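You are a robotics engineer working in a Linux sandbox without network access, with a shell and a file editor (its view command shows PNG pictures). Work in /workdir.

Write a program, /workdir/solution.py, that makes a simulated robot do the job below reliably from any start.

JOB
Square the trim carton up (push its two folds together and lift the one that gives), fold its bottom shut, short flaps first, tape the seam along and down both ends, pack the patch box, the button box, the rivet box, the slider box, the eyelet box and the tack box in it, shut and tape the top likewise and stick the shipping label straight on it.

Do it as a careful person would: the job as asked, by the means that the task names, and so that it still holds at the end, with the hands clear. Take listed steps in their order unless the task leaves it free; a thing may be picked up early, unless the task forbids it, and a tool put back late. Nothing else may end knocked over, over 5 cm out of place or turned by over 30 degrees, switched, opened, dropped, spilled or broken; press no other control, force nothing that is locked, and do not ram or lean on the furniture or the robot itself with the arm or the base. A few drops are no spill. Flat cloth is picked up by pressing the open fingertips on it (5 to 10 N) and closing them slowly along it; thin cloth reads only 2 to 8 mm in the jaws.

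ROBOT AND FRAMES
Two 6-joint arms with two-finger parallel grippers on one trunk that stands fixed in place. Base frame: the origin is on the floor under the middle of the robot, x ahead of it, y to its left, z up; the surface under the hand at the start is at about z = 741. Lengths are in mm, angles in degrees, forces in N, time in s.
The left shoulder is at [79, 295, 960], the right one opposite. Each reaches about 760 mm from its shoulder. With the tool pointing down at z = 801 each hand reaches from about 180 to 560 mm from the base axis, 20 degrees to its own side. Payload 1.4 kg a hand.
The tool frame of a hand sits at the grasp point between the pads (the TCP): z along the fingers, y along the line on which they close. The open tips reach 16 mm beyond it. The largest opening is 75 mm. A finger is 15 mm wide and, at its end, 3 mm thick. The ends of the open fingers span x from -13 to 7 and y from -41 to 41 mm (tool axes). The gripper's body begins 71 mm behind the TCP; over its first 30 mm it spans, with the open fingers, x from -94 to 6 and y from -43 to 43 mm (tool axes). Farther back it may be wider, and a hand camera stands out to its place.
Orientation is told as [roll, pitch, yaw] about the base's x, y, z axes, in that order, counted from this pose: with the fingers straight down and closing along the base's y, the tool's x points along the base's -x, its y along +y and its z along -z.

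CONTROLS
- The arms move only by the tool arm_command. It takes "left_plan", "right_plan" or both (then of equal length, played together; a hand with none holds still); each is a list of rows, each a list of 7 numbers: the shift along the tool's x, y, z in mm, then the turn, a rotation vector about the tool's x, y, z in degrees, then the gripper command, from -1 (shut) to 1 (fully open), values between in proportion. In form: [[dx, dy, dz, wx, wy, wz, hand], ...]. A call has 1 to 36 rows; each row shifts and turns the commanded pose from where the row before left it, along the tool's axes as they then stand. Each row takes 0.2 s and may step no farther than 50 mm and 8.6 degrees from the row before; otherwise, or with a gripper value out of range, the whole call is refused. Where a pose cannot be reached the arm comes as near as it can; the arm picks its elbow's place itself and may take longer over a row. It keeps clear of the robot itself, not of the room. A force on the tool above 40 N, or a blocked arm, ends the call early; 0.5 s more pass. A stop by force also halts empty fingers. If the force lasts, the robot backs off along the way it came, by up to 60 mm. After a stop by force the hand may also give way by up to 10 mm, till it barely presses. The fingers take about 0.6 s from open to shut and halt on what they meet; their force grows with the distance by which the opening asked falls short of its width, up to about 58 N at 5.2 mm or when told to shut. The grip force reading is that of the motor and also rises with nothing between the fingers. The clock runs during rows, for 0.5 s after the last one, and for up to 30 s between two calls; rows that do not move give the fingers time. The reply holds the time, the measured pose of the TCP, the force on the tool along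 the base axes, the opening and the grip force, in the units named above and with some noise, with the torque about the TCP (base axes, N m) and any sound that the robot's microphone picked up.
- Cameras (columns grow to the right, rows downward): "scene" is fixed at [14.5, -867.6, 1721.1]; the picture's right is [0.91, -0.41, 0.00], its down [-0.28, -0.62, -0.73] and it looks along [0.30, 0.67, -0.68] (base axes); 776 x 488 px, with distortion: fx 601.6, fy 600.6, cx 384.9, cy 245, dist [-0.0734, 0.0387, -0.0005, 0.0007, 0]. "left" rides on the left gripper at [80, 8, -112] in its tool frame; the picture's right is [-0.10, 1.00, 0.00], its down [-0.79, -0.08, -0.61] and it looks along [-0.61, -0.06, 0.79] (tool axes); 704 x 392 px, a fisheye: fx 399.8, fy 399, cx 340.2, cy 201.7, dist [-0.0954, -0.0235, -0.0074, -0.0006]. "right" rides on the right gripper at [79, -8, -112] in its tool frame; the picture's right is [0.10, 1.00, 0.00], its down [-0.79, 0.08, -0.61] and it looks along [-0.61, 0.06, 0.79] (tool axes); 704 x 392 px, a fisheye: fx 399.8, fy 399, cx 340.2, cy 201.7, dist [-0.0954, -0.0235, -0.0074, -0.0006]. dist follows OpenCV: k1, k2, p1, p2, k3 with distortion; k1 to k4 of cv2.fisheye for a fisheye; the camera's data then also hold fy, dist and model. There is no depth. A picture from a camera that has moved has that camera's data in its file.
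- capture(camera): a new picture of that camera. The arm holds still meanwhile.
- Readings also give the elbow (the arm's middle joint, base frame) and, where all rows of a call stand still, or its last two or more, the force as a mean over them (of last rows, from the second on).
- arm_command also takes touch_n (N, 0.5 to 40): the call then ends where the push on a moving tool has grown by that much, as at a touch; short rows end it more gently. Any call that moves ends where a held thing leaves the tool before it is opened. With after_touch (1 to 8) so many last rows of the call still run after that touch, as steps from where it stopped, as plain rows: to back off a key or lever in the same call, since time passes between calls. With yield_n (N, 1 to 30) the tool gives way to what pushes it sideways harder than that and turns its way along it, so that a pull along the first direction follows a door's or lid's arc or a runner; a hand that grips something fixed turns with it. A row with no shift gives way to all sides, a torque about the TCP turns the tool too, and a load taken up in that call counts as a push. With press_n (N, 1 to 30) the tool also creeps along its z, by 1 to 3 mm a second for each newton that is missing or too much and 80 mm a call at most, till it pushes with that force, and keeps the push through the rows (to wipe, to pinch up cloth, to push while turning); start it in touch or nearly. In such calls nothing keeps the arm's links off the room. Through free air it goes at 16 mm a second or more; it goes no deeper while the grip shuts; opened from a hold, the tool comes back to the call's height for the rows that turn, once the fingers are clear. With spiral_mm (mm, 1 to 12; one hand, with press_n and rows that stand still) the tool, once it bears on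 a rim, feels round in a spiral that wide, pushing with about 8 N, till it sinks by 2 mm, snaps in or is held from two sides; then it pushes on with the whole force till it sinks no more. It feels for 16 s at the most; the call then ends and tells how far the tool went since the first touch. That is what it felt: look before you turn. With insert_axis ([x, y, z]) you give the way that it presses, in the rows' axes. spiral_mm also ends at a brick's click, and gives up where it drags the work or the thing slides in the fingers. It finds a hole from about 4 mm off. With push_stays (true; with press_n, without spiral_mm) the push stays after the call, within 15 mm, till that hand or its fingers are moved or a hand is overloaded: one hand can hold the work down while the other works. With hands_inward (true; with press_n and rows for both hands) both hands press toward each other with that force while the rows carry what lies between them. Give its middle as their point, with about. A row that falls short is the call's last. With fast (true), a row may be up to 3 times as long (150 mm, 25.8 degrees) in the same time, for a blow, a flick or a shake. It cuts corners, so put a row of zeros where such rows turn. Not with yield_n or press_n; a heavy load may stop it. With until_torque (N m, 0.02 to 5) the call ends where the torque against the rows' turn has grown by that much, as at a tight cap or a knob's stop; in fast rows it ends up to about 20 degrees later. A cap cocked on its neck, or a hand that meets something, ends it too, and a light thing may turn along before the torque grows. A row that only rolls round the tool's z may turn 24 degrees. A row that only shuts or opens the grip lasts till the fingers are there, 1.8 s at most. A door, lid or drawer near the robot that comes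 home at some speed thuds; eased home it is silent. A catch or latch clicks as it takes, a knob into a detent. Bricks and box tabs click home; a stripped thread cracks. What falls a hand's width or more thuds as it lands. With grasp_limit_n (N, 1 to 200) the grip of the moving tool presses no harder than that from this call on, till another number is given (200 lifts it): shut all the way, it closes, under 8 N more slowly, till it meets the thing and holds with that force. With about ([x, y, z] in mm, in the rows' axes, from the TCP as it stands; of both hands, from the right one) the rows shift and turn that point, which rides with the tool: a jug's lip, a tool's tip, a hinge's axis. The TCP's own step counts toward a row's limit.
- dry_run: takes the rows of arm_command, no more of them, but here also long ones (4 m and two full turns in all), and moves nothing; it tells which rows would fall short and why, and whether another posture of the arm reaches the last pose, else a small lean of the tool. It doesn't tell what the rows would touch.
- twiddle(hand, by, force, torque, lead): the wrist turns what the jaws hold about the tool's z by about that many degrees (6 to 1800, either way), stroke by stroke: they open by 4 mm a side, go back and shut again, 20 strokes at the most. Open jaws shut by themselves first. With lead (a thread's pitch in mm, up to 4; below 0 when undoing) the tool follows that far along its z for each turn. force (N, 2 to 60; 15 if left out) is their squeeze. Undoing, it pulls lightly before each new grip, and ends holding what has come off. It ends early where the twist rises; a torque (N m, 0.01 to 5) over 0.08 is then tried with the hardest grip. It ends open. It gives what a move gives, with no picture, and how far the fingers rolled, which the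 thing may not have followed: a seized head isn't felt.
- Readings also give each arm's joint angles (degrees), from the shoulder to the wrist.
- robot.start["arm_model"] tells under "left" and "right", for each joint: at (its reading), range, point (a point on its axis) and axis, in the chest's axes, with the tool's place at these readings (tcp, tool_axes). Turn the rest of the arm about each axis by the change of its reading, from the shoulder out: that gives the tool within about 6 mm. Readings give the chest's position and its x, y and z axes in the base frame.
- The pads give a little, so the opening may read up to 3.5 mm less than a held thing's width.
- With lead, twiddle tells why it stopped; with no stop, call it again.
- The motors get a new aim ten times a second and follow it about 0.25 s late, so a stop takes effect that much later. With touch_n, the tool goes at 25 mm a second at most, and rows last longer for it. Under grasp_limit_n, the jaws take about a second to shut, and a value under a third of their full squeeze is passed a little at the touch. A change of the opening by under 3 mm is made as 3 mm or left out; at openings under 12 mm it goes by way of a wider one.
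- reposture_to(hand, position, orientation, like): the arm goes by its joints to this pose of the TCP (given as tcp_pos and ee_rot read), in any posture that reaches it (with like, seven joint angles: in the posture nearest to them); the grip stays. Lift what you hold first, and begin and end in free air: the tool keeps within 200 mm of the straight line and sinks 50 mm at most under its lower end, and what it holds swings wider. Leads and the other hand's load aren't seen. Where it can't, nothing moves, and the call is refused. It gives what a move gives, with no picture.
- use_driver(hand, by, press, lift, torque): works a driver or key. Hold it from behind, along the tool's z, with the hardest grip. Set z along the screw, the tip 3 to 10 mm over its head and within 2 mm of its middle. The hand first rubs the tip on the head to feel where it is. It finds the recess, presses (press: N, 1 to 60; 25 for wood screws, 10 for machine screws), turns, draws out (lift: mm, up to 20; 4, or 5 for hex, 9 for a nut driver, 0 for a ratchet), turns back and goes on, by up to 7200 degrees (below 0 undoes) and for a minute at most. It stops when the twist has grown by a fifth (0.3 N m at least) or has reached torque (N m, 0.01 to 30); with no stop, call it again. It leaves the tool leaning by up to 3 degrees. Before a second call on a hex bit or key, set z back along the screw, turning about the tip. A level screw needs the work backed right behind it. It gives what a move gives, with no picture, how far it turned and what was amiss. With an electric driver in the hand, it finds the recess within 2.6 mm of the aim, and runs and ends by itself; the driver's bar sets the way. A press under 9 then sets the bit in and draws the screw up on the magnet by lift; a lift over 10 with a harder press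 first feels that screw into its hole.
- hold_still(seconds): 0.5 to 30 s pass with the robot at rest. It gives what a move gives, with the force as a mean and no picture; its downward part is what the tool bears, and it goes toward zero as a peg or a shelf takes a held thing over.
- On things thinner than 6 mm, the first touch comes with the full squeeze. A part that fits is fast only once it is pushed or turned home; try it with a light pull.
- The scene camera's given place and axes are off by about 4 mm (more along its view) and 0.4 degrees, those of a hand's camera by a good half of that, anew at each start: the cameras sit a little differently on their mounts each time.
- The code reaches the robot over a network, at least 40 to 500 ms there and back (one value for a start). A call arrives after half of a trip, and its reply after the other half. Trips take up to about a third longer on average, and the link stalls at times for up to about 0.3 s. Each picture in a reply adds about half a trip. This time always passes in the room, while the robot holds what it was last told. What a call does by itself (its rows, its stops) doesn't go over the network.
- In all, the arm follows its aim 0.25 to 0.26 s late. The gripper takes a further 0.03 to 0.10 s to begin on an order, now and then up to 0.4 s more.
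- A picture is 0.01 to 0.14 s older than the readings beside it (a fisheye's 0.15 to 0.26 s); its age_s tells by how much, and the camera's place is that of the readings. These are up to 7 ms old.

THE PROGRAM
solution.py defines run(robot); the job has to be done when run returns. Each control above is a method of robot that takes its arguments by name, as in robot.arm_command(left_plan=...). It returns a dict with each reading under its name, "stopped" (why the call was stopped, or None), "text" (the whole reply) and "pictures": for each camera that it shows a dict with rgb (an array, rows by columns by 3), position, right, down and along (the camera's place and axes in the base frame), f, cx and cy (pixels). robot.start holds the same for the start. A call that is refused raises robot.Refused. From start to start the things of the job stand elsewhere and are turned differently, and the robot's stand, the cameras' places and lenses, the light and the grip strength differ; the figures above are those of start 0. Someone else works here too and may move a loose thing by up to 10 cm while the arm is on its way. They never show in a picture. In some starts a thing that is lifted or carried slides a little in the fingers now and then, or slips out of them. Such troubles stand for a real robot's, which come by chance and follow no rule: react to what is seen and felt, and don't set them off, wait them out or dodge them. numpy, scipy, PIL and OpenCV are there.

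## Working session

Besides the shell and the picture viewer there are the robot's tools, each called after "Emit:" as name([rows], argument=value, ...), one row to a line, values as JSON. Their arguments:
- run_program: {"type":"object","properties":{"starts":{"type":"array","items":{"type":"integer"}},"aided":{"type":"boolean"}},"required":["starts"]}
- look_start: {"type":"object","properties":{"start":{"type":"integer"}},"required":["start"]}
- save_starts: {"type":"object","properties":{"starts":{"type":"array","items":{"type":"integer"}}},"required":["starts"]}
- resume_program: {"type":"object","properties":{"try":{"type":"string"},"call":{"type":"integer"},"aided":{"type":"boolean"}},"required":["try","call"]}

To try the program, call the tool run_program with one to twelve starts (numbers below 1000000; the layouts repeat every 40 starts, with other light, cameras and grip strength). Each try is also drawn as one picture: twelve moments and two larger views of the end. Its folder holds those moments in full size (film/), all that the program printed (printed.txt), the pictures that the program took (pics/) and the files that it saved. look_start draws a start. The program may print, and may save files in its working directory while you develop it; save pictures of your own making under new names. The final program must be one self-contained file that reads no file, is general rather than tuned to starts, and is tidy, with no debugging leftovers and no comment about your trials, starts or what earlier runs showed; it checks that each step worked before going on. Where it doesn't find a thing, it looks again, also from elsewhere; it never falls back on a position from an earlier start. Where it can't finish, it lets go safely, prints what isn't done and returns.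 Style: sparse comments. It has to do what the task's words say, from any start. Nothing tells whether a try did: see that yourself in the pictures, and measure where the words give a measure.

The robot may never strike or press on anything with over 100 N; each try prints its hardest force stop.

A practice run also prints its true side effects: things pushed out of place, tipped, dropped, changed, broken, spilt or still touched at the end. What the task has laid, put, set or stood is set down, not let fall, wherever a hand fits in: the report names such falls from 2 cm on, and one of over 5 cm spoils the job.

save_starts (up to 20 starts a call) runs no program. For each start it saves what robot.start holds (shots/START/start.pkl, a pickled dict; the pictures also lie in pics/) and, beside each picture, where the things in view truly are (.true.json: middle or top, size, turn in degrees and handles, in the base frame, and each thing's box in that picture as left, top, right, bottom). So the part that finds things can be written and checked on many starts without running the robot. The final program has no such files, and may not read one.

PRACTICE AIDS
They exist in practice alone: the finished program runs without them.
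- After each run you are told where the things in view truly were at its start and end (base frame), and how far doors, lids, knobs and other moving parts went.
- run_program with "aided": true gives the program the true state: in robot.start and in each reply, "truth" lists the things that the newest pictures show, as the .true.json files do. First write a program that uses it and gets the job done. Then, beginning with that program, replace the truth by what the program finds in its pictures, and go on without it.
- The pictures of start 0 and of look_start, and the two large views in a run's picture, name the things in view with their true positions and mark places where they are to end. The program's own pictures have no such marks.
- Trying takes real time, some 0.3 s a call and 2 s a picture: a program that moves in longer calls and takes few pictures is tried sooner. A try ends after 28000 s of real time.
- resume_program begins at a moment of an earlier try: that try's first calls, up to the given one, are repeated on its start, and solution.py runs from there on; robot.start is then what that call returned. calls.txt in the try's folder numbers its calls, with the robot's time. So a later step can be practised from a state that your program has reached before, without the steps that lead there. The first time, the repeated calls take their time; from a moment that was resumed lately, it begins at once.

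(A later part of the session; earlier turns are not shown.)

Emit:
run_program(starts=[200,201,202,203,204,205,206,207,208,209], aided=true)

```text
start 200: the program ran to its end; ended at 1422 s after 761 calls; force stops 0; side effects: none; picture: runs/121_start200/film.png
truly, at the start (base frame, mm): trim carton middle [466.0, -51.0, 743.0], turned -84.0 degrees; patch box middle [420.0, 376.0, 758.0], turned -73.0 degrees; trim carton inside top [422.0, -55.0, 829.0], turned -84.0 degrees; button box middle [430.0, 225.0, 757.0], turned -72.0 degrees; rivet box middle [296.0, 271.0, 755.0], turned 54.0 degrees; slider box middle [338.0, 183.0, 755.0], turned -52.0 degrees; eyelet box middle [531.0, 209.0, 754.0], turned -103.0 degrees; tack box middle [624.0, 232.0, 754.0], turned -42.0 degrees; shipping label middle [613.0, -339.0, 815.0], turned -113.0 degrees; trim carton left bottom flap middle [373.0, -25.0, 750.0], turned to 0.0 degrees (shut 90.0, open 0.0); trim carton front bottom flap middle [373.0, -60.0, 743.0], turned to 0.0 degrees (shut 90.0, open 0.0); trim carton left wall middle [463.0, -16.0, 750.0], turned to 2.0 degrees (shut 90.0, open 0.0); trim carton back bottom flap middle [391.0, -229.0, 753.0], turned to 0.0 degrees (shut 90.0, open 0.0); trim carton right bottom flap middle [398.0, -264.0, 746.0], turned to -0.0 degrees (shut 90.0, open 0.0); trim carton back wall middle [484.0, -219.0, 753.0], turned to 178.0 degrees (shut 90.0, open 0.0); trim carton left top flap middle [552.0, -6.0, 750.0], turned to 0.0 degrees (shut 90.0, open 0.0)
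truly, at the end (base frame, mm): trim carton middle [502.0, -19.0, 793.0], turned -104.0 degrees; shipping label middle [373.0, 8.0, 846.0], turned -15.0 degrees; trim carton right top flap middle [397.0, -77.0, 835.0], turned to 96.2 degrees (shut 90.0, open 0.0); trim carton back top flap middle [374.0, 6.0, 844.0], turned to 90.3 degrees (shut 90.0, open 0.0); trim carton left top flap middle [438.0, 75.0, 838.0], turned to 93.5 degrees (shut 90.0, open 0.0); trim carton right wall middle [388.0, -119.0, 793.0], turned to 87.7 degrees (shut 90.0, open 0.0); trim carton back wall middle [332.0, 17.0, 793.0], turned to 92.3 degrees (shut 90.0, open 0.0); trim carton front top flap middle [460.0, -8.0, 844.0], turned to 90.2 degrees (shut 90.0, open 0.0); trim carton left wall middle [446.0, 117.0, 793.0], turned to 87.7 degrees (shut 90.0, open 0.0)
truly, parts that move: trim carton left bottom flap turns from 90 (shut) to 0 (open) degrees: 0 at the start, 0 to 162.8 on the way, 90.6 at the end; trim carton front bottom flap turns from 90 (shut) to 0 (open) degrees: 0 at the start, -1 to 90.4 on the way, 90 at the end; trim carton left wall turns from 90 (shut) to 0 (open) degrees: 2 at the start, 2 to 135 on the way, 87.7 at the end; trim carton back bottom flap turns from 90 (shut) to 0 (open) degrees: 0 at the start, -1.6 to 90.4 on the way, 90 at the end; trim carton right bottom flap turns from 90 (shut) to 0 (open) degrees: -0 at the start, -0 to 160.2 on the way, 93.5 at the end; trim carton back wall turns from 90 (shut) to 0 (open) degrees: 178 at the start, 45 to 178 on the way, 92.3 at the end; trim carton left top flap turns from 90 (shut) to 0 (open) degrees: 0 at the start, 0 to 162.4 on the way, 93.5 at the end; trim carton right wall turns from 90 (shut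) to 0 (open) degrees: 2 at the start, 2 to 135 on the way, 87.7 at the end

start 201: the program ran to its end; ended at 1368 s after 698 calls; force stops 0; side effects: none; picture: runs/121_start201/film.png
truly, at the start (base frame, mm): trim carton middle [342.0, -19.0, 743.0], turned -97.0 degrees; patch box middle [456.0, 438.0, 758.0], turned -52.0 degrees; trim carton inside top [298.0, -14.0, 829.0], turned -97.0 degrees; button box middle [512.0, 243.0, 757.0], turned -115.0 degrees; rivet box middle [247.0, 388.0, 755.0], turned -45.0 degrees; slider box middle [533.0, 341.0, 755.0], turned -175.0 degrees; eyelet box middle [378.0, 281.0, 754.0], turned -123.0 degrees; tack box middle [584.0, -9.0, 754.0], turned 135.0 degrees; shipping label middle [567.0, -272.0, 815.0], turned -91.0 degrees; trim carton left bottom flap middle [257.0, 26.0, 750.0], turned to 0.0 degrees (shut 90.0, open 0.0); trim carton front bottom flap middle [249.0, -8.0, 743.0], turned to 0.0 degrees (shut 90.0, open 0.0); trim carton left wall middle [347.0, 16.0, 750.0], turned to 2.0 degrees (shut 90.0, open 0.0); trim carton back bottom flap middle [229.0, -177.0, 753.0], turned to 0.0 degrees (shut 90.0, open 0.0); trim carton left top flap middle [436.0, 5.0, 750.0], turned to 0.0 degrees (shut 90.0, open 0.0); trim carton back wall middle [322.0, -188.0, 753.0], turned to 178.0 degrees (shut 90.0, open 0.0); trim carton front top flap middle [436.0, -30.0, 743.0], turned to 0.0 degrees (shut 90.0, open 0.0)
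truly, at the end (base frame, mm): trim carton middle [506.0, -15.0, 793.0], turned -102.0 degrees; shipping label middle [372.0, 9.0, 846.0], turned -12.0 degrees; trim carton right top flap middle [402.0, -76.0, 836.0], turned to 95.4 degrees (shut 90.0, open 0.0); trim carton back top flap middle [377.0, 7.0, 844.0], turned to 90.3 degrees (shut 90.0, open 0.0); trim carton left top flap middle [438.0, 77.0, 838.0], turned to 93.1 degrees (shut 90.0, open 0.0); trim carton right wall middle [394.0, -118.0, 793.0], turned to 87.7 degrees (shut 90.0, open 0.0); trim carton back wall middle [335.0, 16.0, 793.0], turned to 92.3 degrees (shut 90.0, open 0.0); trim carton left wall middle [446.0, 120.0, 793.0], turned to 87.7 degrees (shut 90.0, open 0.0); trim carton front top flap middle [463.0, -6.0, 844.0], turned to 90.2 degrees (shut 90.0, open 0.0)
truly, parts that move: trim carton left bottom flap turns from 90 (shut) to 0 (open) degrees: 0 at the start, 0 to 164.3 on the way, 91.5 at the end; trim carton front bottom flap turns from 90 (shut) to 0 (open) degrees: 0 at the start, -0.7 to 90.4 on the way, 90 at the end; trim carton left wall turns from 90 (shut) to 0 (open) degrees: 2 at the start, 2 to 135 on the way, 87.7 at the end; trim carton back bottom flap turns from 90 (shut) to 0 (open) degrees: 0 at the start, 0 to 90.5 on the way, 90 at the end; trim carton left top flap turns from 90 (shut) to 0 (open) degrees: 0 at the start, 0 to 161.2 on the way, 93.1 at the end; trim carton back wall turns from 90 (shut) to 0 (open) degrees: 178 at the start, 45 to 178 on the way, 92.3 at the end; trim carton front top flap turns from 90 (shut) to 0 (open) degrees: 0 at the start, 0 to 90.4 on the way, 90.2 at the end; trim carton back top flap turns from 90 (shut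) to 0 (open) degrees: 0 at the start, -0.7 to 90.4 on the way, 90.3 at the end

start 202: the program ran to its end; ended at 1384 s after 686 calls; force stops 0; side effects: none; picture: runs/121_start202/film.png
truly, at the start (base frame, mm): trim carton middle [453.0, 23.0, 743.0], turned -85.0 degrees; patch box middle [511.0, 215.0, 758.0], turned 114.0 degrees; trim carton inside top [408.0, 19.0, 829.0], turned -85.0 degrees; button box middle [377.0, 221.0, 757.0], turned -176.0 degrees; rivet box middle [315.0, 308.0, 755.0], turned 86.0 degrees; slider box middle [503.0, 320.0, 755.0], turned -102.0 degrees; eyelet box middle [622.0, 213.0, 754.0], turned -16.0 degrees; tack box middle [385.0, 351.0, 754.0], turned -140.0 degrees; shipping label middle [538.0, -352.0, 815.0], turned -94.0 degrees; trim carton back bottom flap middle [373.0, -154.0, 753.0], turned to 0.0 degrees (shut 90.0, open 0.0); trim carton front bottom flap middle [359.0, 15.0, 743.0], turned to 0.0 degrees (shut 90.0, open 0.0); trim carton left bottom flap middle [360.0, 51.0, 750.0], turned to 0.0 degrees (shut 90.0, open 0.0); trim carton back wall middle [466.0, -146.0, 753.0], turned to 178.0 degrees (shut 90.0, open 0.0); trim carton left wall middle [450.0, 58.0, 750.0], turned to 2.0 degrees (shut 90.0, open 0.0); trim carton back top flap middle [560.0, -139.0, 753.0], turned to 0.0 degrees (shut 90.0, open 0.0); trim carton front top flap middle [546.0, 30.0, 743.0], turned to 0.0 degrees (shut 90.0, open 0.0)
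truly, at the end (base frame, mm): trim carton middle [503.0, -15.0, 793.0], turned -103.0 degrees; shipping label middle [371.0, 13.0, 846.0], turned -14.0 degrees; trim carton right top flap middle [399.0, -76.0, 835.0], turned to 96.3 degrees (shut 90.0, open 0.0); trim carton back top flap middle [374.0, 7.0, 844.0], turned to 90.3 degrees (shut 90.0, open 0.0); trim carton left top flap middle [436.0, 77.0, 836.0], turned to 95.4 degrees (shut 90.0, open 0.0); trim carton right wall middle [391.0, -119.0, 793.0], turned to 87.7 degrees (shut 90.0, open 0.0); trim carton back wall middle [332.0, 16.0, 793.0], turned to 92.3 degrees (shut 90.0, open 0.0); trim carton front top flap middle [461.0, -6.0, 844.0], turned to 90.3 degrees (shut 90.0, open 0.0); trim carton left wall middle [444.0, 119.0, 793.0], turned to 87.7 degrees (shut 90.0, open 0.0)
truly, parts that move: trim carton back bottom flap turns from 90 (shut) to 0 (open) degrees: 0 at the start, -1.6 to 90.4 on the way, 90 at the end; trim carton front bottom flap turns from 90 (shut) to 0 (open) degrees: 0 at the start, -1.4 to 90.4 on the way, 90 at the end; trim carton left bottom flap turns from 90 (shut) to 0 (open) degrees: 0 at the start, 0 to 163 on the way, 91.6 at the end; trim carton back wall turns from 90 (shut) to 0 (open) degrees: 178 at the start, 45 to 178 on the way, 92.3 at the end; trim carton left wall turns from 90 (shut) to 0 (open) degrees: 2 at the start, 2 to 135 on the way, 87.7 at the end; trim carton back top flap turns from 90 (shut) to 0 (open) degrees: 0 at the start, -0.8 to 90.5 on the way, 90.3 at the end; trim carton front top flap turns from 90 (shut) to 0 (open) degrees: 0 at the start, -0.5 to 90.4 on the way, 90.3 at the end; trim carton left top flap turns from 90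 (shut) to 0 (open) degrees: 0 at the start, 0 to 164.3 on the way, 95.4 at the end

start 203: the program ran to its end; ended at 1389 s after 685 calls; force stops 0; side effects: none; picture: runs/121_start203/film.png
truly, at the start (base frame, mm): trim carton middle [462.0, -82.0, 743.0], turned -87.0 degrees; patch box middle [710.0, 221.0, 758.0], turned -60.0 degrees; trim carton inside top [417.0, -84.0, 829.0], turned -87.0 degrees; button box middle [416.0, 364.0, 757.0], turned 39.0 degrees; rivet box middle [369.0, 121.0, 755.0], turned -10.0 degrees; slider box middle [369.0, 206.0, 755.0], turned -163.0 degrees; eyelet box middle [551.0, 203.0, 754.0], turned 8.0 degrees; tack box middle [584.0, 285.0, 754.0], turned -96.0 degrees; shipping label middle [643.0, -463.0, 815.0], turned -63.0 degrees; trim carton front bottom flap middle [368.0, -87.0, 743.0], turned to 0.0 degrees (shut 90.0, open 0.0); trim carton left bottom flap middle [370.0, -52.0, 750.0], turned to 0.0 degrees (shut 90.0, open 0.0); trim carton back bottom flap middle [377.0, -257.0, 753.0], turned to 0.0 degrees (shut 90.0, open 0.0); trim carton left wall middle [460.0, -47.0, 750.0], turned to 2.0 degrees (shut 90.0, open 0.0); trim carton right bottom flap middle [383.0, -291.0, 746.0], turned to -0.0 degrees (shut 90.0, open 0.0); trim carton back wall middle [471.0, -252.0, 753.0], turned to 178.0 degrees (shut 90.0, open 0.0); trim carton right wall middle [473.0, -287.0, 746.0], turned to 2.0 degrees (shut 90.0, open 0.0)
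truly, at the end (base frame, mm): trim carton middle [503.0, -15.0, 793.0], turned -103.0 degrees; shipping label middle [372.0, 15.0, 846.0], turned -13.0 degrees; trim carton right top flap middle [398.0, -75.0, 835.0], turned to 96.3 degrees (shut 90.0, open 0.0); trim carton back top flap middle [375.0, 8.0, 844.0], turned to 90.3 degrees (shut 90.0, open 0.0); trim carton left top flap middle [438.0, 78.0, 837.0], turned to 94.7 degrees (shut 90.0, open 0.0); trim carton right wall middle [390.0, -117.0, 793.0], turned to 87.7 degrees (shut 90.0, open 0.0); trim carton back wall middle [333.0, 18.0, 793.0], turned to 92.3 degrees (shut 90.0, open 0.0); trim carton left wall middle [446.0, 120.0, 793.0], turned to 87.7 degrees (shut 90.0, open 0.0); trim carton front top flap middle [461.0, -5.0, 844.0], turned to 90.3 degrees (shut 90.0, open 0.0); trim carton front bottom flap middle [461.0, -5.0, 743.0], turned to 90.0 degrees (shut 90.0, open 0.0)
truly, parts that move: trim carton front bottom flap turns from 90 (shut) to 0 (open) degrees: 0 at the start, -1.4 to 90.4 on the way, 90 at the end; trim carton left bottom flap turns from 90 (shut) to 0 (open) degrees: 0 at the start, 0 to 164.3 on the way, 92 at the end; trim carton back bottom flap turns from 90 (shut) to 0 (open) degrees: 0 at the start, -2 to 90.5 on the way, 90 at the end; trim carton left wall turns from 90 (shut) to 0 (open) degrees: 2 at the start, 2 to 135 on the way, 87.7 at the end; trim carton right bottom flap turns from 90 (shut) to 0 (open) degrees: -0 at the start, -0 to 161.5 on the way, 93.9 at the end; trim carton back wall turns from 90 (shut) to 0 (open) degrees: 178 at the start, 45 to 178 on the way, 92.3 at the end; trim carton right wall turns from 90 (shut) to 0 (open) degrees: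 2 at the start, 2 to 135 on the way, 87.7 at the end; trim carton left top flap turns from 90 (shut) to 0 (open) degrees: 0 at the start, 0 to 162.3 on the way, 94.7 at the end

start 204: the program ran to its end; ended at 1378 s after 713 calls; force stops 0; side effects: none; picture: runs/121_start204/film.png
truly, at the start (base frame, mm): trim carton middle [383.0, -156.0, 743.0], turned -87.0 degrees; patch box middle [352.0, 107.0, 758.0], turned -91.0 degrees; trim carton inside top [339.0, -159.0, 829.0], turned -87.0 degrees; button box middle [420.0, 200.0, 757.0], turned 48.0 degrees; rivet box middle [263.0, 120.0, 755.0], turned 94.0 degrees; slider box middle [604.0, 83.0, 755.0], turned -53.0 degrees; eyelet box middle [646.0, 258.0, 754.0], turned -143.0 degrees; tack box middle [450.0, 108.0, 754.0], turned 40.0 degrees; shipping label middle [528.0, -514.0, 815.0], turned -80.0 degrees; trim carton front bottom flap middle [289.0, -161.0, 743.0], turned to 0.0 degrees (shut 90.0, open 0.0); trim carton left bottom flap middle [292.0, -126.0, 750.0], turned to 0.0 degrees (shut 90.0, open 0.0); trim carton left wall middle [381.0, -121.0, 750.0], turned to 2.0 degrees (shut 90.0, open 0.0); trim carton back bottom flap middle [298.0, -331.0, 753.0], turned to 0.0 degrees (shut 90.0, open 0.0); trim carton back wall middle [391.0, -326.0, 753.0], turned to 178.0 degrees (shut 90.0, open 0.0); trim carton front top flap middle [477.0, -152.0, 743.0], turned to 0.0 degrees (shut 90.0, open 0.0); trim carton left top flap middle [471.0, -117.0, 750.0], turned to 0.0 degrees (shut 90.0, open 0.0)
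truly, at the end (base frame, mm): trim carton middle [502.0, -21.0, 793.0], turned -106.0 degrees; shipping label middle [373.0, 14.0, 846.0], turned -15.0 degrees; trim carton right top flap middle [395.0, -76.0, 835.0], turned to 96.9 degrees (shut 90.0, open 0.0); trim carton back top flap middle [375.0, 9.0, 844.0], turned to 90.3 degrees (shut 90.0, open 0.0); trim carton left top flap middle [442.0, 75.0, 837.0], turned to 94.1 degrees (shut 90.0, open 0.0); trim carton right wall middle [384.0, -117.0, 793.0], turned to 87.7 degrees (shut 90.0, open 0.0); trim carton back wall middle [334.0, 21.0, 793.0], turned to 92.3 degrees (shut 90.0, open 0.0); trim carton front top flap middle [461.0, -9.0, 844.0], turned to 90.3 degrees (shut 90.0, open 0.0); trim carton left wall middle [452.0, 117.0, 793.0], turned to 87.7 degrees (shut 90.0, open 0.0); trim carton front bottom flap middle [461.0, -9.0, 743.0], turned to 90.0 degrees (shut 90.0, open 0.0)
truly, parts that move: trim carton front bottom flap turns from 90 (shut) to 0 (open) degrees: 0 at the start, -1.8 to 90.4 on the way, 90 at the end; trim carton left bottom flap turns from 90 (shut) to 0 (open) degrees: 0 at the start, 0 to 163 on the way, 91.4 at the end; trim carton left wall turns from 90 (shut) to 0 (open) degrees: 2 at the start, 2 to 135 on the way, 87.7 at the end; trim carton back bottom flap turns from 90 (shut) to 0 (open) degrees: 0 at the start, -0.1 to 90.5 on the way, 90 at the end; trim carton back wall turns from 90 (shut) to 0 (open) degrees: 178 at the start, 45 to 178 on the way, 92.3 at the end; trim carton front top flap turns from 90 (shut) to 0 (open) degrees: 0 at the start, 0 to 90.4 on the way, 90.3 at the end; trim carton left top flap turns from 90 (shut) to 0 (open) degrees: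 0 at the start, 0 to 162.9 on the way, 94.1 at the end; trim carton back top flap turns from 90 (shut) to 0 (open) degrees: 0 at the start, -1.4 to 90.5 on the way, 90.3 at the end

start 205: the program ran to its end; ended at 1682 s after 982 calls; force stops 0; side effects: none; picture: runs/121_start205/film.png
truly, at the start (base frame, mm): trim carton middle [466.0, 71.0, 743.0], turned -88.0 degrees; patch box middle [614.0, 432.0, 758.0], turned -42.0 degrees; trim carton inside top [421.0, 69.0, 829.0], turned -88.0 degrees; button box middle [502.0, 502.0, 757.0], turned -113.0 degrees; rivet box middle [321.0, 325.0, 755.0], turned 88.0 degrees; slider box middle [412.0, 406.0, 755.0], turned 147.0 degrees; eyelet box middle [521.0, 358.0, 754.0], turned -137.0 degrees; tack box middle [708.0, 171.0, 754.0], turned 140.0 degrees; shipping label middle [582.0, -309.0, 815.0], turned -83.0 degrees; trim carton back bottom flap middle [378.0, -102.0, 753.0], turned to 0.0 degrees (shut 90.0, open 0.0); trim carton front bottom flap middle [372.0, 68.0, 743.0], turned to 0.0 degrees (shut 90.0, open 0.0); trim carton left bottom flap middle [375.0, 103.0, 750.0], turned to 0.0 degrees (shut 90.0, open 0.0); trim carton back wall middle [472.0, -99.0, 753.0], turned to 178.0 degrees (shut 90.0, open 0.0); trim carton left wall middle [465.0, 106.0, 750.0], turned to 2.0 degrees (shut 90.0, open 0.0); trim carton back top flap middle [565.0, -96.0, 753.0], turned to 0.0 degrees (shut 90.0, open 0.0); trim carton front top flap middle [560.0, 74.0, 743.0], turned to 0.0 degrees (shut 90.0, open 0.0)
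truly, at the end (base frame, mm): trim carton middle [506.0, -17.0, 793.0], turned -104.0 degrees; shipping label middle [375.0, 10.0, 847.0], turned -13.0 degrees; trim carton right top flap middle [401.0, -76.0, 836.0], turned to 95.3 degrees (shut 90.0, open 0.0); trim carton back top flap middle [378.0, 8.0, 844.0], turned to 90.3 degrees (shut 90.0, open 0.0); trim carton left top flap middle [441.0, 77.0, 837.0], turned to 93.5 degrees (shut 90.0, open 0.0); trim carton right wall middle [392.0, -118.0, 793.0], turned to 87.7 degrees (shut 90.0, open 0.0); trim carton back wall middle [336.0, 18.0, 793.0], turned to 92.3 degrees (shut 90.0, open 0.0); trim carton front top flap middle [464.0, -7.0, 844.0], turned to 90.2 degrees (shut 90.0, open 0.0); trim carton left wall middle [450.0, 119.0, 793.0], turned to 87.7 degrees (shut 90.0, open 0.0)
truly, parts that move: trim carton back bottom flap turns from 90 (shut) to 0 (open) degrees: 0 at the start, 0 to 90.4 on the way, 90 at the end; trim carton front bottom flap turns from 90 (shut) to 0 (open) degrees: 0 at the start, -0.7 to 90.5 on the way, 90 at the end; trim carton left bottom flap turns from 90 (shut) to 0 (open) degrees: 0 at the start, 0 to 167.7 on the way, 93.9 at the end; trim carton back wall turns from 90 (shut) to 0 (open) degrees: 178 at the start, 45 to 178 on the way, 92.3 at the end; trim carton left wall turns from 90 (shut) to 0 (open) degrees: 2 at the start, 2 to 135 on the way, 87.7 at the end; trim carton back top flap turns from 90 (shut) to 0 (open) degrees: 0 at the start, -1 to 90.4 on the way, 90.3 at the end; trim carton front top flap turns from 90 (shut) to 0 (open) degrees: 0 at the start, 0 to 90.4 on the way, 90.2 at the end; trim carton left top flap turns from 90 (shut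) to 0 (open) degrees: 0 at the start, 0 to 162.2 on the way, 93.5 at the end

start 206: the program ran to its end; ended at 1309 s after 702 calls; force stops 0; side effects: none; picture: runs/121_start206/film.png
truly, at the start (base frame, mm): trim carton middle [462.0, -83.0, 743.0], turned -113.0 degrees; patch box middle [575.0, 169.0, 758.0], turned 164.0 degrees; trim carton inside top [421.0, -66.0, 829.0], turned -113.0 degrees; button box middle [389.0, 138.0, 757.0], turned 0.0 degrees; rivet box middle [449.0, 224.0, 755.0], turned -52.0 degrees; slider box middle [294.0, 305.0, 755.0], turned 178.0 degrees; eyelet box middle [591.0, 302.0, 754.0], turned 178.0 degrees; tack box middle [679.0, 185.0, 754.0], turned 3.0 degrees; shipping label middle [523.0, -462.0, 815.0], turned -88.0 degrees; trim carton back bottom flap middle [309.0, -203.0, 753.0], turned to 0.0 degrees (shut 90.0, open 0.0); trim carton front bottom flap middle [376.0, -47.0, 743.0], turned to 0.0 degrees (shut 90.0, open 0.0); trim carton left bottom flap middle [393.0, -16.0, 750.0], turned to 0.0 degrees (shut 90.0, open 0.0); trim carton right bottom flap middle [299.0, -237.0, 746.0], turned to -0.0 degrees (shut 90.0, open 0.0); trim carton back wall middle [396.0, -240.0, 753.0], turned to 178.0 degrees (shut 90.0, open 0.0); trim carton left wall middle [476.0, -51.0, 750.0], turned to 2.0 degrees (shut 90.0, open 0.0); trim carton right wall middle [382.0, -272.0, 746.0], turned to 2.0 degrees (shut 90.0, open 0.0)
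truly, at the end (base frame, mm): trim carton middle [504.0, -19.0, 793.0], turned -106.0 degrees; shipping label middle [378.0, 15.0, 846.0], turned -16.0 degrees; trim carton right top flap middle [396.0, -74.0, 835.0], turned to 96.5 degrees (shut 90.0, open 0.0); trim carton back top flap middle [377.0, 10.0, 844.0], turned to 90.4 degrees (shut 90.0, open 0.0); trim carton right wall middle [386.0, -116.0, 793.0], turned to 87.7 degrees (shut 90.0, open 0.0); trim carton left top flap middle [443.0, 77.0, 837.0], turned to 94.5 degrees (shut 90.0, open 0.0); trim carton back wall middle [335.0, 22.0, 793.0], turned to 92.3 degrees (shut 90.0, open 0.0); trim carton front top flap middle [462.0, -7.0, 844.0], turned to 90.3 degrees (shut 90.0, open 0.0); trim carton left wall middle [453.0, 119.0, 793.0], turned to 87.7 degrees (shut 90.0, open 0.0); trim carton front bottom flap middle [462.0, -7.0, 743.0], turned to 90.0 degrees (shut 90.0, open 0.0)
truly, parts that move: trim carton back bottom flap turns from 90 (shut) to 0 (open) degrees: 0 at the start, -3.1 to 90.5 on the way, 90 at the end; trim carton front bottom flap turns from 90 (shut) to 0 (open) degrees: 0 at the start, -1.2 to 90.4 on the way, 90 at the end; trim carton left bottom flap turns from 90 (shut) to 0 (open) degrees: 0 at the start, 0 to 162.8 on the way, 90.6 at the end; trim carton right bottom flap turns from 90 (shut) to 0 (open) degrees: -0 at the start, -0 to 161.1 on the way, 92 at the end; trim carton back wall turns from 90 (shut) to 0 (open) degrees: 178 at the start, 45 to 178 on the way, 92.3 at the end; trim carton left wall turns from 90 (shut) to 0 (open) degrees: 2 at the start, 2 to 135 on the way, 87.7 at the end; trim carton right wall turns from 90 (shut) to 0 (open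) degrees: 2 at the start, 2 to 135 on the way, 87.7 at the end; trim carton left top flap turns from 90 (shut) to 0 (open) degrees: 0 at the start, 0 to 163.2 on the way, 94.5 at the end

start 207: the program ran to its end; ended at 1455 s after 695 calls; force stops 0; side effects: none; picture: runs/121_start207/film.png
truly, at the start (base frame, mm): patch box middle [633.0, 15.0, 759.0], turned -124.0 degrees; trim carton inside top [361.0, -33.0, 829.0], turned -93.0 degrees; button box middle [359.0, 185.0, 757.0], turned 148.0 degrees; rivet box middle [633.0, 206.0, 755.0], turned -108.0 degrees; slider box middle [594.0, 301.0, 755.0], turned -48.0 degrees; eyelet box middle [635.0, -131.0, 754.0], turned 81.0 degrees; tack box middle [361.0, 346.0, 754.0], turned 72.0 degrees; shipping label middle [516.0, -414.0, 815.0], turned -85.0 degrees; trim carton front bottom flap middle [312.0, -30.0, 743.0], turned to 0.0 degrees (shut 90.0, open 0.0); trim carton left bottom flap middle [318.0, 5.0, 750.0], turned to 0.0 degrees (shut 90.0, open 0.0); trim carton back bottom flap middle [305.0, -200.0, 753.0], turned to 0.0 degrees (shut 90.0, open 0.0); trim carton right bottom flap middle [307.0, -235.0, 746.0], turned to -0.0 degrees (shut 90.0, open 0.0); trim carton left wall middle [408.0, 1.0, 750.0], turned to 2.0 degrees (shut 90.0, open 0.0); trim carton back wall middle [398.0, -204.0, 753.0], turned to 178.0 degrees (shut 90.0, open 0.0); trim carton right wall middle [397.0, -240.0, 746.0], turned to 2.0 degrees (shut 90.0, open 0.0); trim carton left top flap middle [497.0, -3.0, 750.0], turned to 0.0 degrees (shut 90.0, open 0.0)
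truly, at the end (base frame, mm): trim carton middle [506.0, -17.0, 793.0], turned -104.0 degrees; shipping label middle [376.0, 10.0, 846.0], turned -15.0 degrees; trim carton back top flap middle [378.0, 8.0, 844.0], turned to 90.3 degrees (shut 90.0, open 0.0); trim carton right top flap middle [400.0, -76.0, 835.0], turned to 96.5 degrees (shut 90.0, open 0.0); trim carton left top flap middle [441.0, 77.0, 837.0], turned to 93.8 degrees (shut 90.0, open 0.0); trim carton back wall middle [336.0, 19.0, 793.0], turned to 92.3 degrees (shut 90.0, open 0.0); trim carton right wall middle [391.0, -118.0, 793.0], turned to 87.7 degrees (shut 90.0, open 0.0); trim carton left wall middle [450.0, 119.0, 793.0], turned to 87.7 degrees (shut 90.0, open 0.0); trim carton front top flap middle [464.0, -7.0, 844.0], turned to 90.2 degrees (shut 90.0, open 0.0); trim carton front bottom flap middle [464.0, -7.0, 743.0], turned to 90.0 degrees (shut 90.0, open 0.0)
truly, parts that move: trim carton front bottom flap turns from 90 (shut) to 0 (open) degrees: 0 at the start, -2.4 to 90.5 on the way, 90 at the end; trim carton left bottom flap turns from 90 (shut) to 0 (open) degrees: 0 at the start, 0 to 165.2 on the way, 93 at the end; trim carton back bottom flap turns from 90 (shut) to 0 (open) degrees: 0 at the start, -2.4 to 90.5 on the way, 90 at the end; trim carton right bottom flap turns from 90 (shut) to 0 (open) degrees: -0 at the start, -0 to 161.7 on the way, 94.6 at the end; trim carton left wall turns from 90 (shut) to 0 (open) degrees: 2 at the start, 2 to 135 on the way, 87.7 at the end; trim carton back wall turns from 90 (shut) to 0 (open) degrees: 178 at the start, 45 to 178 on the way, 92.3 at the end; trim carton right wall turns from 90 (shut) to 0 (open)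 degrees: 2 at the start, 2 to 135 on the way, 87.7 at the end; trim carton left top flap turns from 90 (shut) to 0 (open) degrees: 0 at the start, 0 to 160.8 on the way, 93.8 at the end

start 208: the program ran to its end; ended at 1941 s after 814 calls; force stops 0; side effects: none; picture: runs/121_start208/film.png
truly, at the start (base frame, mm): trim carton middle [328.0, -55.0, 743.0], turned -86.0 degrees; patch box middle [538.0, 180.0, 758.0], turned -111.0 degrees; trim carton inside top [284.0, -58.0, 829.0], turned -86.0 degrees; button box middle [229.0, 138.0, 758.0], turned 151.0 degrees; rivet box middle [507.0, 343.0, 755.0], turned -122.0 degrees; slider box middle [345.0, 192.0, 755.0], turned 60.0 degrees; eyelet box middle [276.0, 301.0, 754.0], turned -40.0 degrees; tack box middle [565.0, -18.0, 755.0], turned 16.0 degrees; shipping label middle [450.0, -415.0, 815.0], turned -90.0 degrees; trim carton left wall middle [326.0, -20.0, 750.0], turned to 2.0 degrees (shut 90.0, open 0.0); trim carton front bottom flap middle [235.0, -61.0, 743.0], turned to 0.0 degrees (shut 90.0, open 0.0); trim carton left bottom flap middle [237.0, -25.0, 750.0], turned to 0.0 degrees (shut 90.0, open 0.0); trim carton front top flap middle [422.0, -49.0, 743.0], turned to 0.0 degrees (shut 90.0, open 0.0); trim carton back wall middle [339.0, -224.0, 753.0], turned to 178.0 degrees (shut 90.0, open 0.0); trim carton left top flap middle [416.0, -14.0, 750.0], turned to 0.0 degrees (shut 90.0, open 0.0); trim carton back bottom flap middle [245.0, -230.0, 753.0], turned to 0.0 degrees (shut 90.0, open 0.0)
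truly, at the end (base frame, mm): trim carton middle [504.0, -16.0, 793.0], turned -104.0 degrees; shipping label middle [375.0, 8.0, 846.0], turned -14.0 degrees; trim carton right top flap middle [399.0, -75.0, 835.0], turned to 96.8 degrees (shut 90.0, open 0.0); trim carton back top flap middle [376.0, 8.0, 844.0], turned to 90.3 degrees (shut 90.0, open 0.0); trim carton right wall middle [390.0, -117.0, 793.0], turned to 87.7 degrees (shut 90.0, open 0.0); trim carton left top flap middle [439.0, 78.0, 834.0], turned to 98.2 degrees (shut 90.0, open 0.0); trim carton front top flap middle [462.0, -6.0, 844.0], turned to 90.3 degrees (shut 90.0, open 0.0); trim carton back wall middle [334.0, 19.0, 793.0], turned to 92.3 degrees (shut 90.0, open 0.0); trim carton left wall middle [447.0, 120.0, 793.0], turned to 87.7 degrees (shut 90.0, open 0.0); trim carton front bottom flap middle [462.0, -6.0, 743.0], turned to 90.0 degrees (shut 90.0, open 0.0); label feeder middle [511.0, -415.0, 777.0], turned -90.0 degrees
truly, parts that move: trim carton left wall turns from 90 (shut) to 0 (open) degrees: 2 at the start, 2 to 135 on the way, 87.7 at the end; trim carton front bottom flap turns from 90 (shut) to 0 (open) degrees: 0 at the start, -1.6 to 90.5 on the way, 90 at the end; trim carton left bottom flap turns from 90 (shut) to 0 (open) degrees: 0 at the start, 0 to 165.4 on the way, 94.1 at the end; trim carton front top flap turns from 90 (shut) to 0 (open) degrees: 0 at the start, 0 to 90.5 on the way, 90.3 at the end; trim carton back wall turns from 90 (shut) to 0 (open) degrees: 178 at the start, 45 to 178 on the way, 92.3 at the end; trim carton left top flap turns from 90 (shut) to 0 (open) degrees: 0 at the start, 0 to 164.8 on the way, 98.2 at the end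; trim carton back bottom flap turns from 90 (shut) to 0 (open) degrees: 0 at the start, 0 to 90.4 on the way, 90 at the end; trim carton back top flap turns from 90 (shut) to 0 (open) degrees: 0 at the start, -0.8 to 90.5 on the way, 90.3 at the end

start 209: the program ran to its end; ended at 1699 s after 804 calls; force stops 0; side effects: none; picture: runs/121_start209/film.png
truly, at the start (base frame, mm): trim carton middle [369.0, -14.0, 743.0], turned -104.0 degrees; patch box middle [495.0, 460.0, 758.0], turned 147.0 degrees; trim carton inside top [326.0, -3.0, 829.0], turned -104.0 degrees; button box middle [303.0, 292.0, 757.0], turned 35.0 degrees; rivet box middle [440.0, 270.0, 755.0], turned 159.0 degrees; slider box middle [338.0, 199.0, 756.0], turned -100.0 degrees; eyelet box middle [248.0, 182.0, 755.0], turned -26.0 degrees; tack box middle [582.0, -1.0, 754.0], turned 1.0 degrees; shipping label middle [571.0, -299.0, 815.0], turned -116.0 degrees; trim carton front bottom flap middle [278.0, 9.0, 743.0], turned to 0.0 degrees (shut 90.0, open 0.0); trim carton left bottom flap middle [291.0, 42.0, 750.0], turned to 0.0 degrees (shut 90.0, open 0.0); trim carton back bottom flap middle [236.0, -155.0, 753.0], turned to 0.0 degrees (shut 90.0, open 0.0); trim carton left wall middle [378.0, 20.0, 750.0], turned to 2.0 degrees (shut 90.0, open 0.0); trim carton back wall middle [327.0, -179.0, 753.0], turned to 178.0 degrees (shut 90.0, open 0.0); trim carton front top flap middle [460.0, -37.0, 743.0], turned to 0.0 degrees (shut 90.0, open 0.0); trim carton left top flap middle [465.0, -2.0, 750.0], turned to 0.0 degrees (shut 90.0, open 0.0)
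truly, at the end (base frame, mm): trim carton middle [505.0, -17.0, 793.0], turned -104.0 degrees; shipping label middle [374.0, 10.0, 846.0], turned -15.0 degrees; trim carton right top flap middle [399.0, -75.0, 836.0], turned to 95.8 degrees (shut 90.0, open 0.0); trim carton back top flap middle [377.0, 9.0, 844.0], turned to 90.3 degrees (shut 90.0, open 0.0); trim carton left top flap middle [441.0, 77.0, 836.0], turned to 95.1 degrees (shut 90.0, open 0.0); trim carton right wall middle [390.0, -117.0, 793.0], turned to 87.7 degrees (shut 90.0, open 0.0); trim carton back wall middle [335.0, 19.0, 793.0], turned to 92.3 degrees (shut 90.0, open 0.0); trim carton left wall middle [450.0, 119.0, 793.0], turned to 87.7 degrees (shut 90.0, open 0.0); trim carton front top flap middle [463.0, -6.0, 844.0], turned to 90.3 degrees (shut 90.0, open 0.0); trim carton back bottom flap middle [377.0, 9.0, 743.0], turned to 90.0 degrees (shut 90.0, open 0.0)
truly, parts that move: trim carton front bottom flap turns from 90 (shut) to 0 (open) degrees: 0 at the start, -1.1 to 90.6 on the way, 90 at the end; trim carton left bottom flap turns from 90 (shut) to 0 (open) degrees: 0 at the start, 0 to 169.7 on the way, 93.8 at the end; trim carton back bottom flap turns from 90 (shut) to 0 (open) degrees: 0 at the start, 0 to 90.4 on the way, 90 at the end; trim carton left wall turns from 90 (shut) to 0 (open) degrees: 2 at the start, 2 to 135 on the way, 87.7 at the end; trim carton back wall turns from 90 (shut) to 0 (open) degrees: 178 at the start, 45 to 178 on the way, 92.3 at the end; trim carton front top flap turns from 90 (shut) to 0 (open) degrees: 0 at the start, 0 to 90.4 on the way, 90.3 at the end; trim carton left top flap turns from 90 (shut) to 0 (open) degrees: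 0 at the start, 0 to 163.2 on the way, 95.1 at the end; trim carton back top flap turns from 90 (shut) to 0 (open) degrees: 0 at the start, -1.7 to 90.4 on the way, 90.3 at the end
```

```bash
cd /workdir && N=10 ./sm.sh 121 | grep -v "held thing left the tool" | cut -c1-220; python3 tmp/tl.py 121; python3 tmp/ty.py 121
```

```text
-- 121_start200: == 20 press the label down: call 755, t=1411 (real 51)
#54 TROUBLE a held thing slipped out of the fingers make_room>clear_work_area>shift_one>pick>go>play:395
#111 TROUBLE the eyelet box is not where it was make_room>clear_work_area>shift_one>pick>grasp>see_box_again>see_box:2029
-- 121_start201: == 20 press the label down: call 692, t=1355 (real 52)
#37 TROUBLE the eyelet box is not where it was make_room>clear_work_area>shift_one>pick>grasp>see_box_again>see_box:2029
  KEY #595 heard rip, snap, rip
  KEY #596 heard snap, rip
-- 121_start202: == 20 press the label down: call 680, t=1372 (real 52)
-- 121_start203: == 20 press the label down: call 679, t=1377 (real 51)
-- 121_start204: == 20 press the label down: call 707, t=1367 (real 48)
-- 121_start205: == 20 press the label down: call 976, t=1671 (real 57)
-- 121_start206: == 20 press the label down: call 696, t=1296 (real 55)
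  KEY #579 heard snap, rip
-- 121_start207: == 20 press the label down: call 689, t=1442 (real 55)
-- 121_start208: == 20 press the label down: call 808, t=1925 (real 61)
#53 TROUBLE the slider box is not where it was make_room>clear_work_area>shift_one>pick>grasp>see_box_again>see_box:2029
#97 TROUBLE a held thing slipped out of the fingers make_room>clear_work_area>shift_one>travel>play:395
  KEY #327 heard snap, rip
#359 TROUBLE the tape does not hold along the seam and down both ends tape:1995
-- 121_start209: == 20 press the label down: call 798, t=1686 (real 58)
#86 TROUBLE a held thing slipped out of the fingers make_room>clear_work_area>shift_one>travel>play:395
  KEY #317 heard snap, rip
#350 TROUBLE the tape does not hold along the seam and down both ends tape:1995
near bottom 59(-52) 60(-49) 61(-51) 61(-47) 62(-51) 62(-51) 62(-50) 62(-47) 62(-44) 99(-50)
near top 99(-54) 99(-53) 99(-52) 99(-52) 99(-51) 99(-50) 99(-50) 99(-50) 99(-49) 99(-48)
far bottom 64(-52) 65(-51) 67(-50) 72(-52)
far top 99(-52) 99(-50) 99(-50) 99(-50) 99(-50) 99(-50) 99(-49) 99(-49) 99(-48) 99(-48)
12 [52, 52, 52, 52, 53, 53, 53, 53, 53, 53, 53, 54]
(52, '121:200', '142,2,-35', ['38,38,38,38'])
(52, '121:201', '143,0,-38', ['38,37,37,36'])
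(52, '121:202', '142,0,-34', ['38,37,37,37'])
(52, '121:204', '140,0,-34', ['38,38,38,37'])
(53, '121:203', '137,2,-33', ['0,0,0,0'])
(53, '121:205', '139,2,-34', ['36,36,36,36'])
(53, '121:206', '144,0,-34', ['41,40,40,39'])
(53, '121:207', '139,1,-33', ['35,36,35,35'])
(53, '121:208', '142,2,-36', [])
(53, '121:209', '140,0,-34', ['37,37,37,37'])
(53, '121:209', '144,0,-32', [])
(54, '121:208', '137,1,-34', ['38,39,38,38'])
(52, '121:200', '142,2,-35', ['38,38,38,38'])
(52, '121:201', '143,0,-38', ['38,37,37,36'])
(52, '121:202', '142,0,-34', ['38,37,37,37'])
```

```bash
cd /workdir && cat src/g_tape.py && W=170 ./lg.sh 121 208 "== 7" "== 8" | head -90
```

```text
    # ------------------------------------------------------------ the tape gun

    def look_for_gun(self, views=()):
        self.gun = self.look_for(GUN, partial(find_gun, table=self.table), "right", views)
        self.arms.room["gun"] = gun_blocks(*self.gun)

    def see_gun(self, guess):
        view = self.arms.picture("right")
        gun = fit_gun(view, guess)
        note("gun", keep=("gun", [view], guess), found=gun)
        if gun is None:
            raise Failed("the tape gun is not where it was")
        self.gun, self.arms.room["gun"] = gun, gun_blocks(*gun)

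    def gun_room(self, flip, *guns):
        with self.arms.supposing(opening(60), "gun", "table"):
            return min(self.arms.ease("right", approach(gun_grip(gun, flip), 90, 40)) for gun in guns)

    def take_gun(self, flip, height=40):
        arms, self.handled = self.arms, GUN
        note("gun room %.0f" % self.gun_room(flip, self.gun))
        if self.gun_room(flip, self.gun) < -8:
            raise Failed("the hand does not get at the tape gun")
        arms.travel(right=back(gun_grip(self.gun, flip), 90), grip=opening(60), still=2)
        self.see_gun(self.gun)
        gun, pose = self.gun, gun_grip(self.gun, flip)
        arms.reach("right", back(pose, 35), 2, 20)
        self.see_gun(gun)
        if abs((self.gun[0] - gun[0]) @ gun[1][:, 1]) > 8 or norm(self.gun[0] - gun[0]) > 20:
            raise Failed("the tape gun has been moved")
        arms.room["gun"] = []
        arms.reach("right", pose, 2)
        if not 18 < arms.jaws("right", SHUT, grasp_limit_n=200) < 25:
            raise Failed("the tape gun is not in the fingers")
        self.gun, self.gun_home, self.gun_held, self.taken_at["right"] = gun, self.gun_home or gun, in_hand(pose, *gun), pose
        arms.holds["right"], arms.load["right"] = arms.width("right"), gun_spheres(self.gun_held)
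        arms.weight["right"] = 4.4, self.gun_held[0] + self.gun_held[1] @ V(45, 15, 0)
        arms.go(right=[raised(pose, 12), raised(pose, 25), self.above(pose, height)], step=25)

    def above(self, pose, height):
        return self.arms.first_in_reach("right", *(raised(pose, by) for by in range(height, 39, -20)))

    def put_gun(self, gun, height=40):
        arms = self.arms
        pose = holding(self.gun_held, *gun)
        arms.travel(right=self.above(pose, height), speed=0.7)
        arms.go(right=[raised(pose, by) for by in (40, 25, 12, 3)], step=25)
        arms.release("right")
        arms.go(right=pose, rows=4)
        arms.jaws("right", opening(60))
        arms.go(right=[back(pose, 90)] * 3)
        self.see_gun(gun)
        self.handled = None

    def regrip_spot(self):
        feeder, aside = self.arms.room["feeder"], self.taping_place()[0][1]
        spots = itertools.product(range(270, 411, 20), range(-680, -419, 20), range(15, 76, 10))
        for x, y, yaw in sorted(spots, key=lambda spot: abs(spot[0] - 330) + abs(spot[1] + 470 - aside) / 2 + abs(spot[2] - 45)):
            gun = V(x, y, GUN_HEIGHT) + rz(yaw) @ EX * 35, rz(yaw)
            blocks = gun_blocks(*gun)
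            if (self.table.holds(footprint(blocks[1:]), -8) and footprint(blocks)[:, 1].max() < aside - 225
                    and apart(blocks, feeder) > 22 and min(self.gun_room(flip, gun) for flip in (1, -1)) > 8):
                return gun
        raise Failed("there is no room to regrip the tape gun")

    def move_gun(self, goal, within):
        for _ in range(3):
            if self.gun_home and norm(self.gun[0] - goal[0]) < within and self.gun[1][:, 0] @ goal[1][:, 0] > cos(10):
                return
            self.take_gun(max((1, -1), key=lambda flip: min(self.gun_room(flip, self.gun, goal), 8)))
            self.put_gun(goal)
        raise Failed("the tape gun does not stay where it is put")

    def ready_gun(self):
        """Lays the gun down turned, so that it can be taken in the grip for taping."""
        self.move_gun(self.regrip_spot(), 20)

    def return_gun(self):
        self.move_gun(self.gun_home, 24)

    def hold_flaps(self, plan):
        arms = self.arms
        arms.travel(left=plan.astride(50, 72, 85), grip=opening(72))
        self.carton.flaps[[0, 2]] = 90
        arms.room["carton"] = []
        arms.go(left=[plan.astride(50, gap, up, 0, force) for up, gap, force in ((50, 72, 2), (35, 62, 12), (18, 52, 15), (0, 48, 17))], step=10)
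        self.expect(self.carton)

    def see_roller(self, plan):
        """The gun may sag and slide in the fingers: takes over where the other hand's camera sees its roller."""
        arms = self.arms
        arms.travel(right=plan.gun(-140, 35, -3), speed=0.7, still=4)
        view, (p, R) = arms.picture("left"), arms.pose("right")
        seen = fit_roller(view, p + R @ plan.roller, self.carton.across)
        note("roller %s" % (seen is not None and I((seen - p - R @ plan.roller) @ self.carton.R)), keep=("roller", [view], self.carton, self.gun_held, (p, R)))
        if seen is not None:
            roller = (seen - p) @ R
            G = turn(EY, np.clip(math.degrees(np.cross(unit(plan.roller), unit(roller))[1]), -4, 4)) @ plan.held[1]
            self.gun_held = plan.held = roller - G @ ROLLER, G
            plan.roller = roller

    def run_tape(self, plan):
        """Up the far end, along the seam and down the near end, where tilting the gun back cuts the tape; tells whether it ran in one piece."""
        arms = self.arms
        note("over the seam", self, roller=plan.roller, cams=SIDES)
        arms.go(right=[plan.gun(*row, -3) for row in ((-160, 17), (-169, -10), (-172, -43))], step=15)
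        plan.roll((-155, -49, -3), (-138, -49, -3, 2), (-136, -49, -3, 5), (-136, -39, -3, 5, 1), level=True)
        plan.cut = False
        plan.roll((-136, -28, -3, 5, 1), level=True)
        plan.roll((-136, -14, -2, 5, 1), (-136, -6, -1, 1.5, 1), (-135, 10, 1, 1, 0))
        for along, up in ((-122, 13), (-115, 17), (-108, 21), (-101, 25)):
            plan.roll((along, up, 3, 1, -2))
            if plan.place()[0] > 11 - LONG:
                break
        plan.roll((along + 12, 12, 4, 1, -7), (-80, 12, 6, 1, -8), (-48, 12, 7, 1, -10))
        arms.go(left=[plan.astride(60, 48, 12), plan.astride(50, 0, 20, 52), plan.beside(0, 12), plan.beside(16)], step=12)
        plan.roll((-10, 12, 9, 1, -8), (30, 12, 15, 1, -7), (65, 12, 24, 1, -7), (92, 12, 33, 1, -6))
        plan.top[2] += np.clip(plan.place()[2] - 8, 0, 12)
        plan.roll((108, 12, 40, 0, -5), (124, 10, 47, 0, -2))
        plan.roll((136, -4, 51), (136, -22, 52), (134, -22, 52, -2), (134, -24, 52, -5, -1), level=True)
        plan.roll((134, -35, 51, -6, -2))
        whole = not plan.cut
        plan.roll((134, -48, 47, -6, -2))
        plan.cut = False
        for lean in range(42, 17, -4):
            if plan.cut:
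                break
            plan.roll((134, -48, lean, -4, -1))
        plan.roll((134, -48, lean), (155, -48, lean), (170, -36, lean))
        arms.go(left=plan.beside(0, 60))
        arms.travel(left=ASIDE)
        arms.go(right=[plan.gun(*row) for row in ((170, 0, 25), (160, 70, 25), (160, 120, 15))], step=15)
        return whole

    def bare_share(self, s):
        """Looks how much tape is missing down the end wall on a hand's side."""
        arms, carton = self.arms, self.carton
        out = carton.seam * SIGN[s]
        at = carton.top() + out * LONG - EZ * 45
        for far, up, aside, spin in itertools.product((140, 100, 60), (115, 175), (0, 60, -60, 120), (0, 40, -40, 80, -80, 120, -120)):
            q = arms.gaze(s, at + out * far + EZ * up + carton.across * aside, at, spin)
            if q is not None and arms.kin[s].margin(q) > 5 and arms.clearance({OTHER[s]: arms.aim(OTHER[s]), s: q}, [s]) > 25:
                arms.travel(still=2, **{s: q})
                view = arms.picture(s)
                note("end", keep=("end", [view], carton, SIGN[s]))
                arms.travel(**{s: WATCH[0]})
                note("bare %s" % bare_end(view, carton, out))
                return bare_end(view, carton, out)
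        return 0

    def tape(self):
        if not self.taped:
            if self.gun_room(-1, self.gun) < 4:
                self.ready_gun()
            if self.carton.flaps[[0, 2]].min() < 40:
                self.fold_long_flaps()
            self.settle(*self.taping_place(), *((13, 2.5) if self.strips else (22, 4)))
            rest = self.gun
            self.take_gun(-1, 160)
            plan, self.strips = Taping(self.arms, self.carton, self.gun_held), self.strips + 1
            self.hold_flaps(plan)
            self.see_roller(plan)
            self.taped = self.run_tape(plan) or self.strips > 2
            self.put_gun(rest, 160)
        is_shut = self.watch().flaps[[0, 2]].min() >= 80
        self.taped = self.taped and is_shut and all(self.bare_share(s) <= (self.strips > 2) / 2 for s in SIDES)
        if not self.taped:
            raise Failed("the tape does not hold along the seam and down both ends")
        self.carton.flaps[[0, 2]], self.loose = 90, ()

== 7 tape the bottom: call 428, t=1029 (real 415)
#428 clamp [26. 22.] ((-1, 55), (-1, -45)) sup 26,29,29,31
#431 carry | l 481,34,887 F -7,-6,2 | r 358,-109,889 F 6,9,0
#432 carry | l 500,37,869 F -8,-5,2 | r 352,-78,874 F 7,7,0
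#436 watch C 424,-25,878 yaw 36 up 0,0,100 sh 88 fl 90,104,90,103|0,0,0,0 e 1,1,0 -0.3 sh 1 fl 0,6,0,6 sup 35,0,71
#436 clamp [31. 32.] ((-1, 5), (-1, 40))
#439 carry | l 384,101,891 F 3,-7,2 | r 478,-138,889 F -3,9,0
#440 carry | l 437,126,874 F 0,-9,0 | r 441,-132,873 F 2,12,-3
#444 watch C 436,-3,878 yaw 2 up 0,0,100 sh 88 fl 90,104,90,103|0,0,0,0 e 0,1,0 -0.2 sh -0 fl 0,6,0,6 sup 27,0,93
#444 clamp [13. 16.] ((-1, 70), (-1, 65))
#447 carry | l 406,125,918 F 0,-8,1 | r 413,-131,917 F 0,9,0
#448 carry | l 403,128,842 F 0,-10,0 | r 406,-127,844 F 0,10,-1
#452 watch C 412,-1,830 yaw 0 up 0,100,0 sh 88 fl 90,104,90,103|0,0,0,0 e -1,1,1 -0.3 sh 1 fl 0,0,0,6 sup 29,0,68
#452 clamp [10. 10.] ((-1, 65), (-1, 55))
#456 carry | l 381,133,877 F -1,-8,3 | r 377,-121,875 F 0,9,1
#457 carry | l 385,143,822 F 0,-10,-1 | r 379,-111,825 F 1,10,-1
#461 watch C 376,16,794 yaw -1 up 0,0,-100 sh 88 fl 90,104,90,103|0,0,0,0 e -1,1,1 -0.2 sh 1 fl 0,0,0,0 sup 23,0,91
== 8 turn the carton over: call 461, t=1127 (real 102)
```

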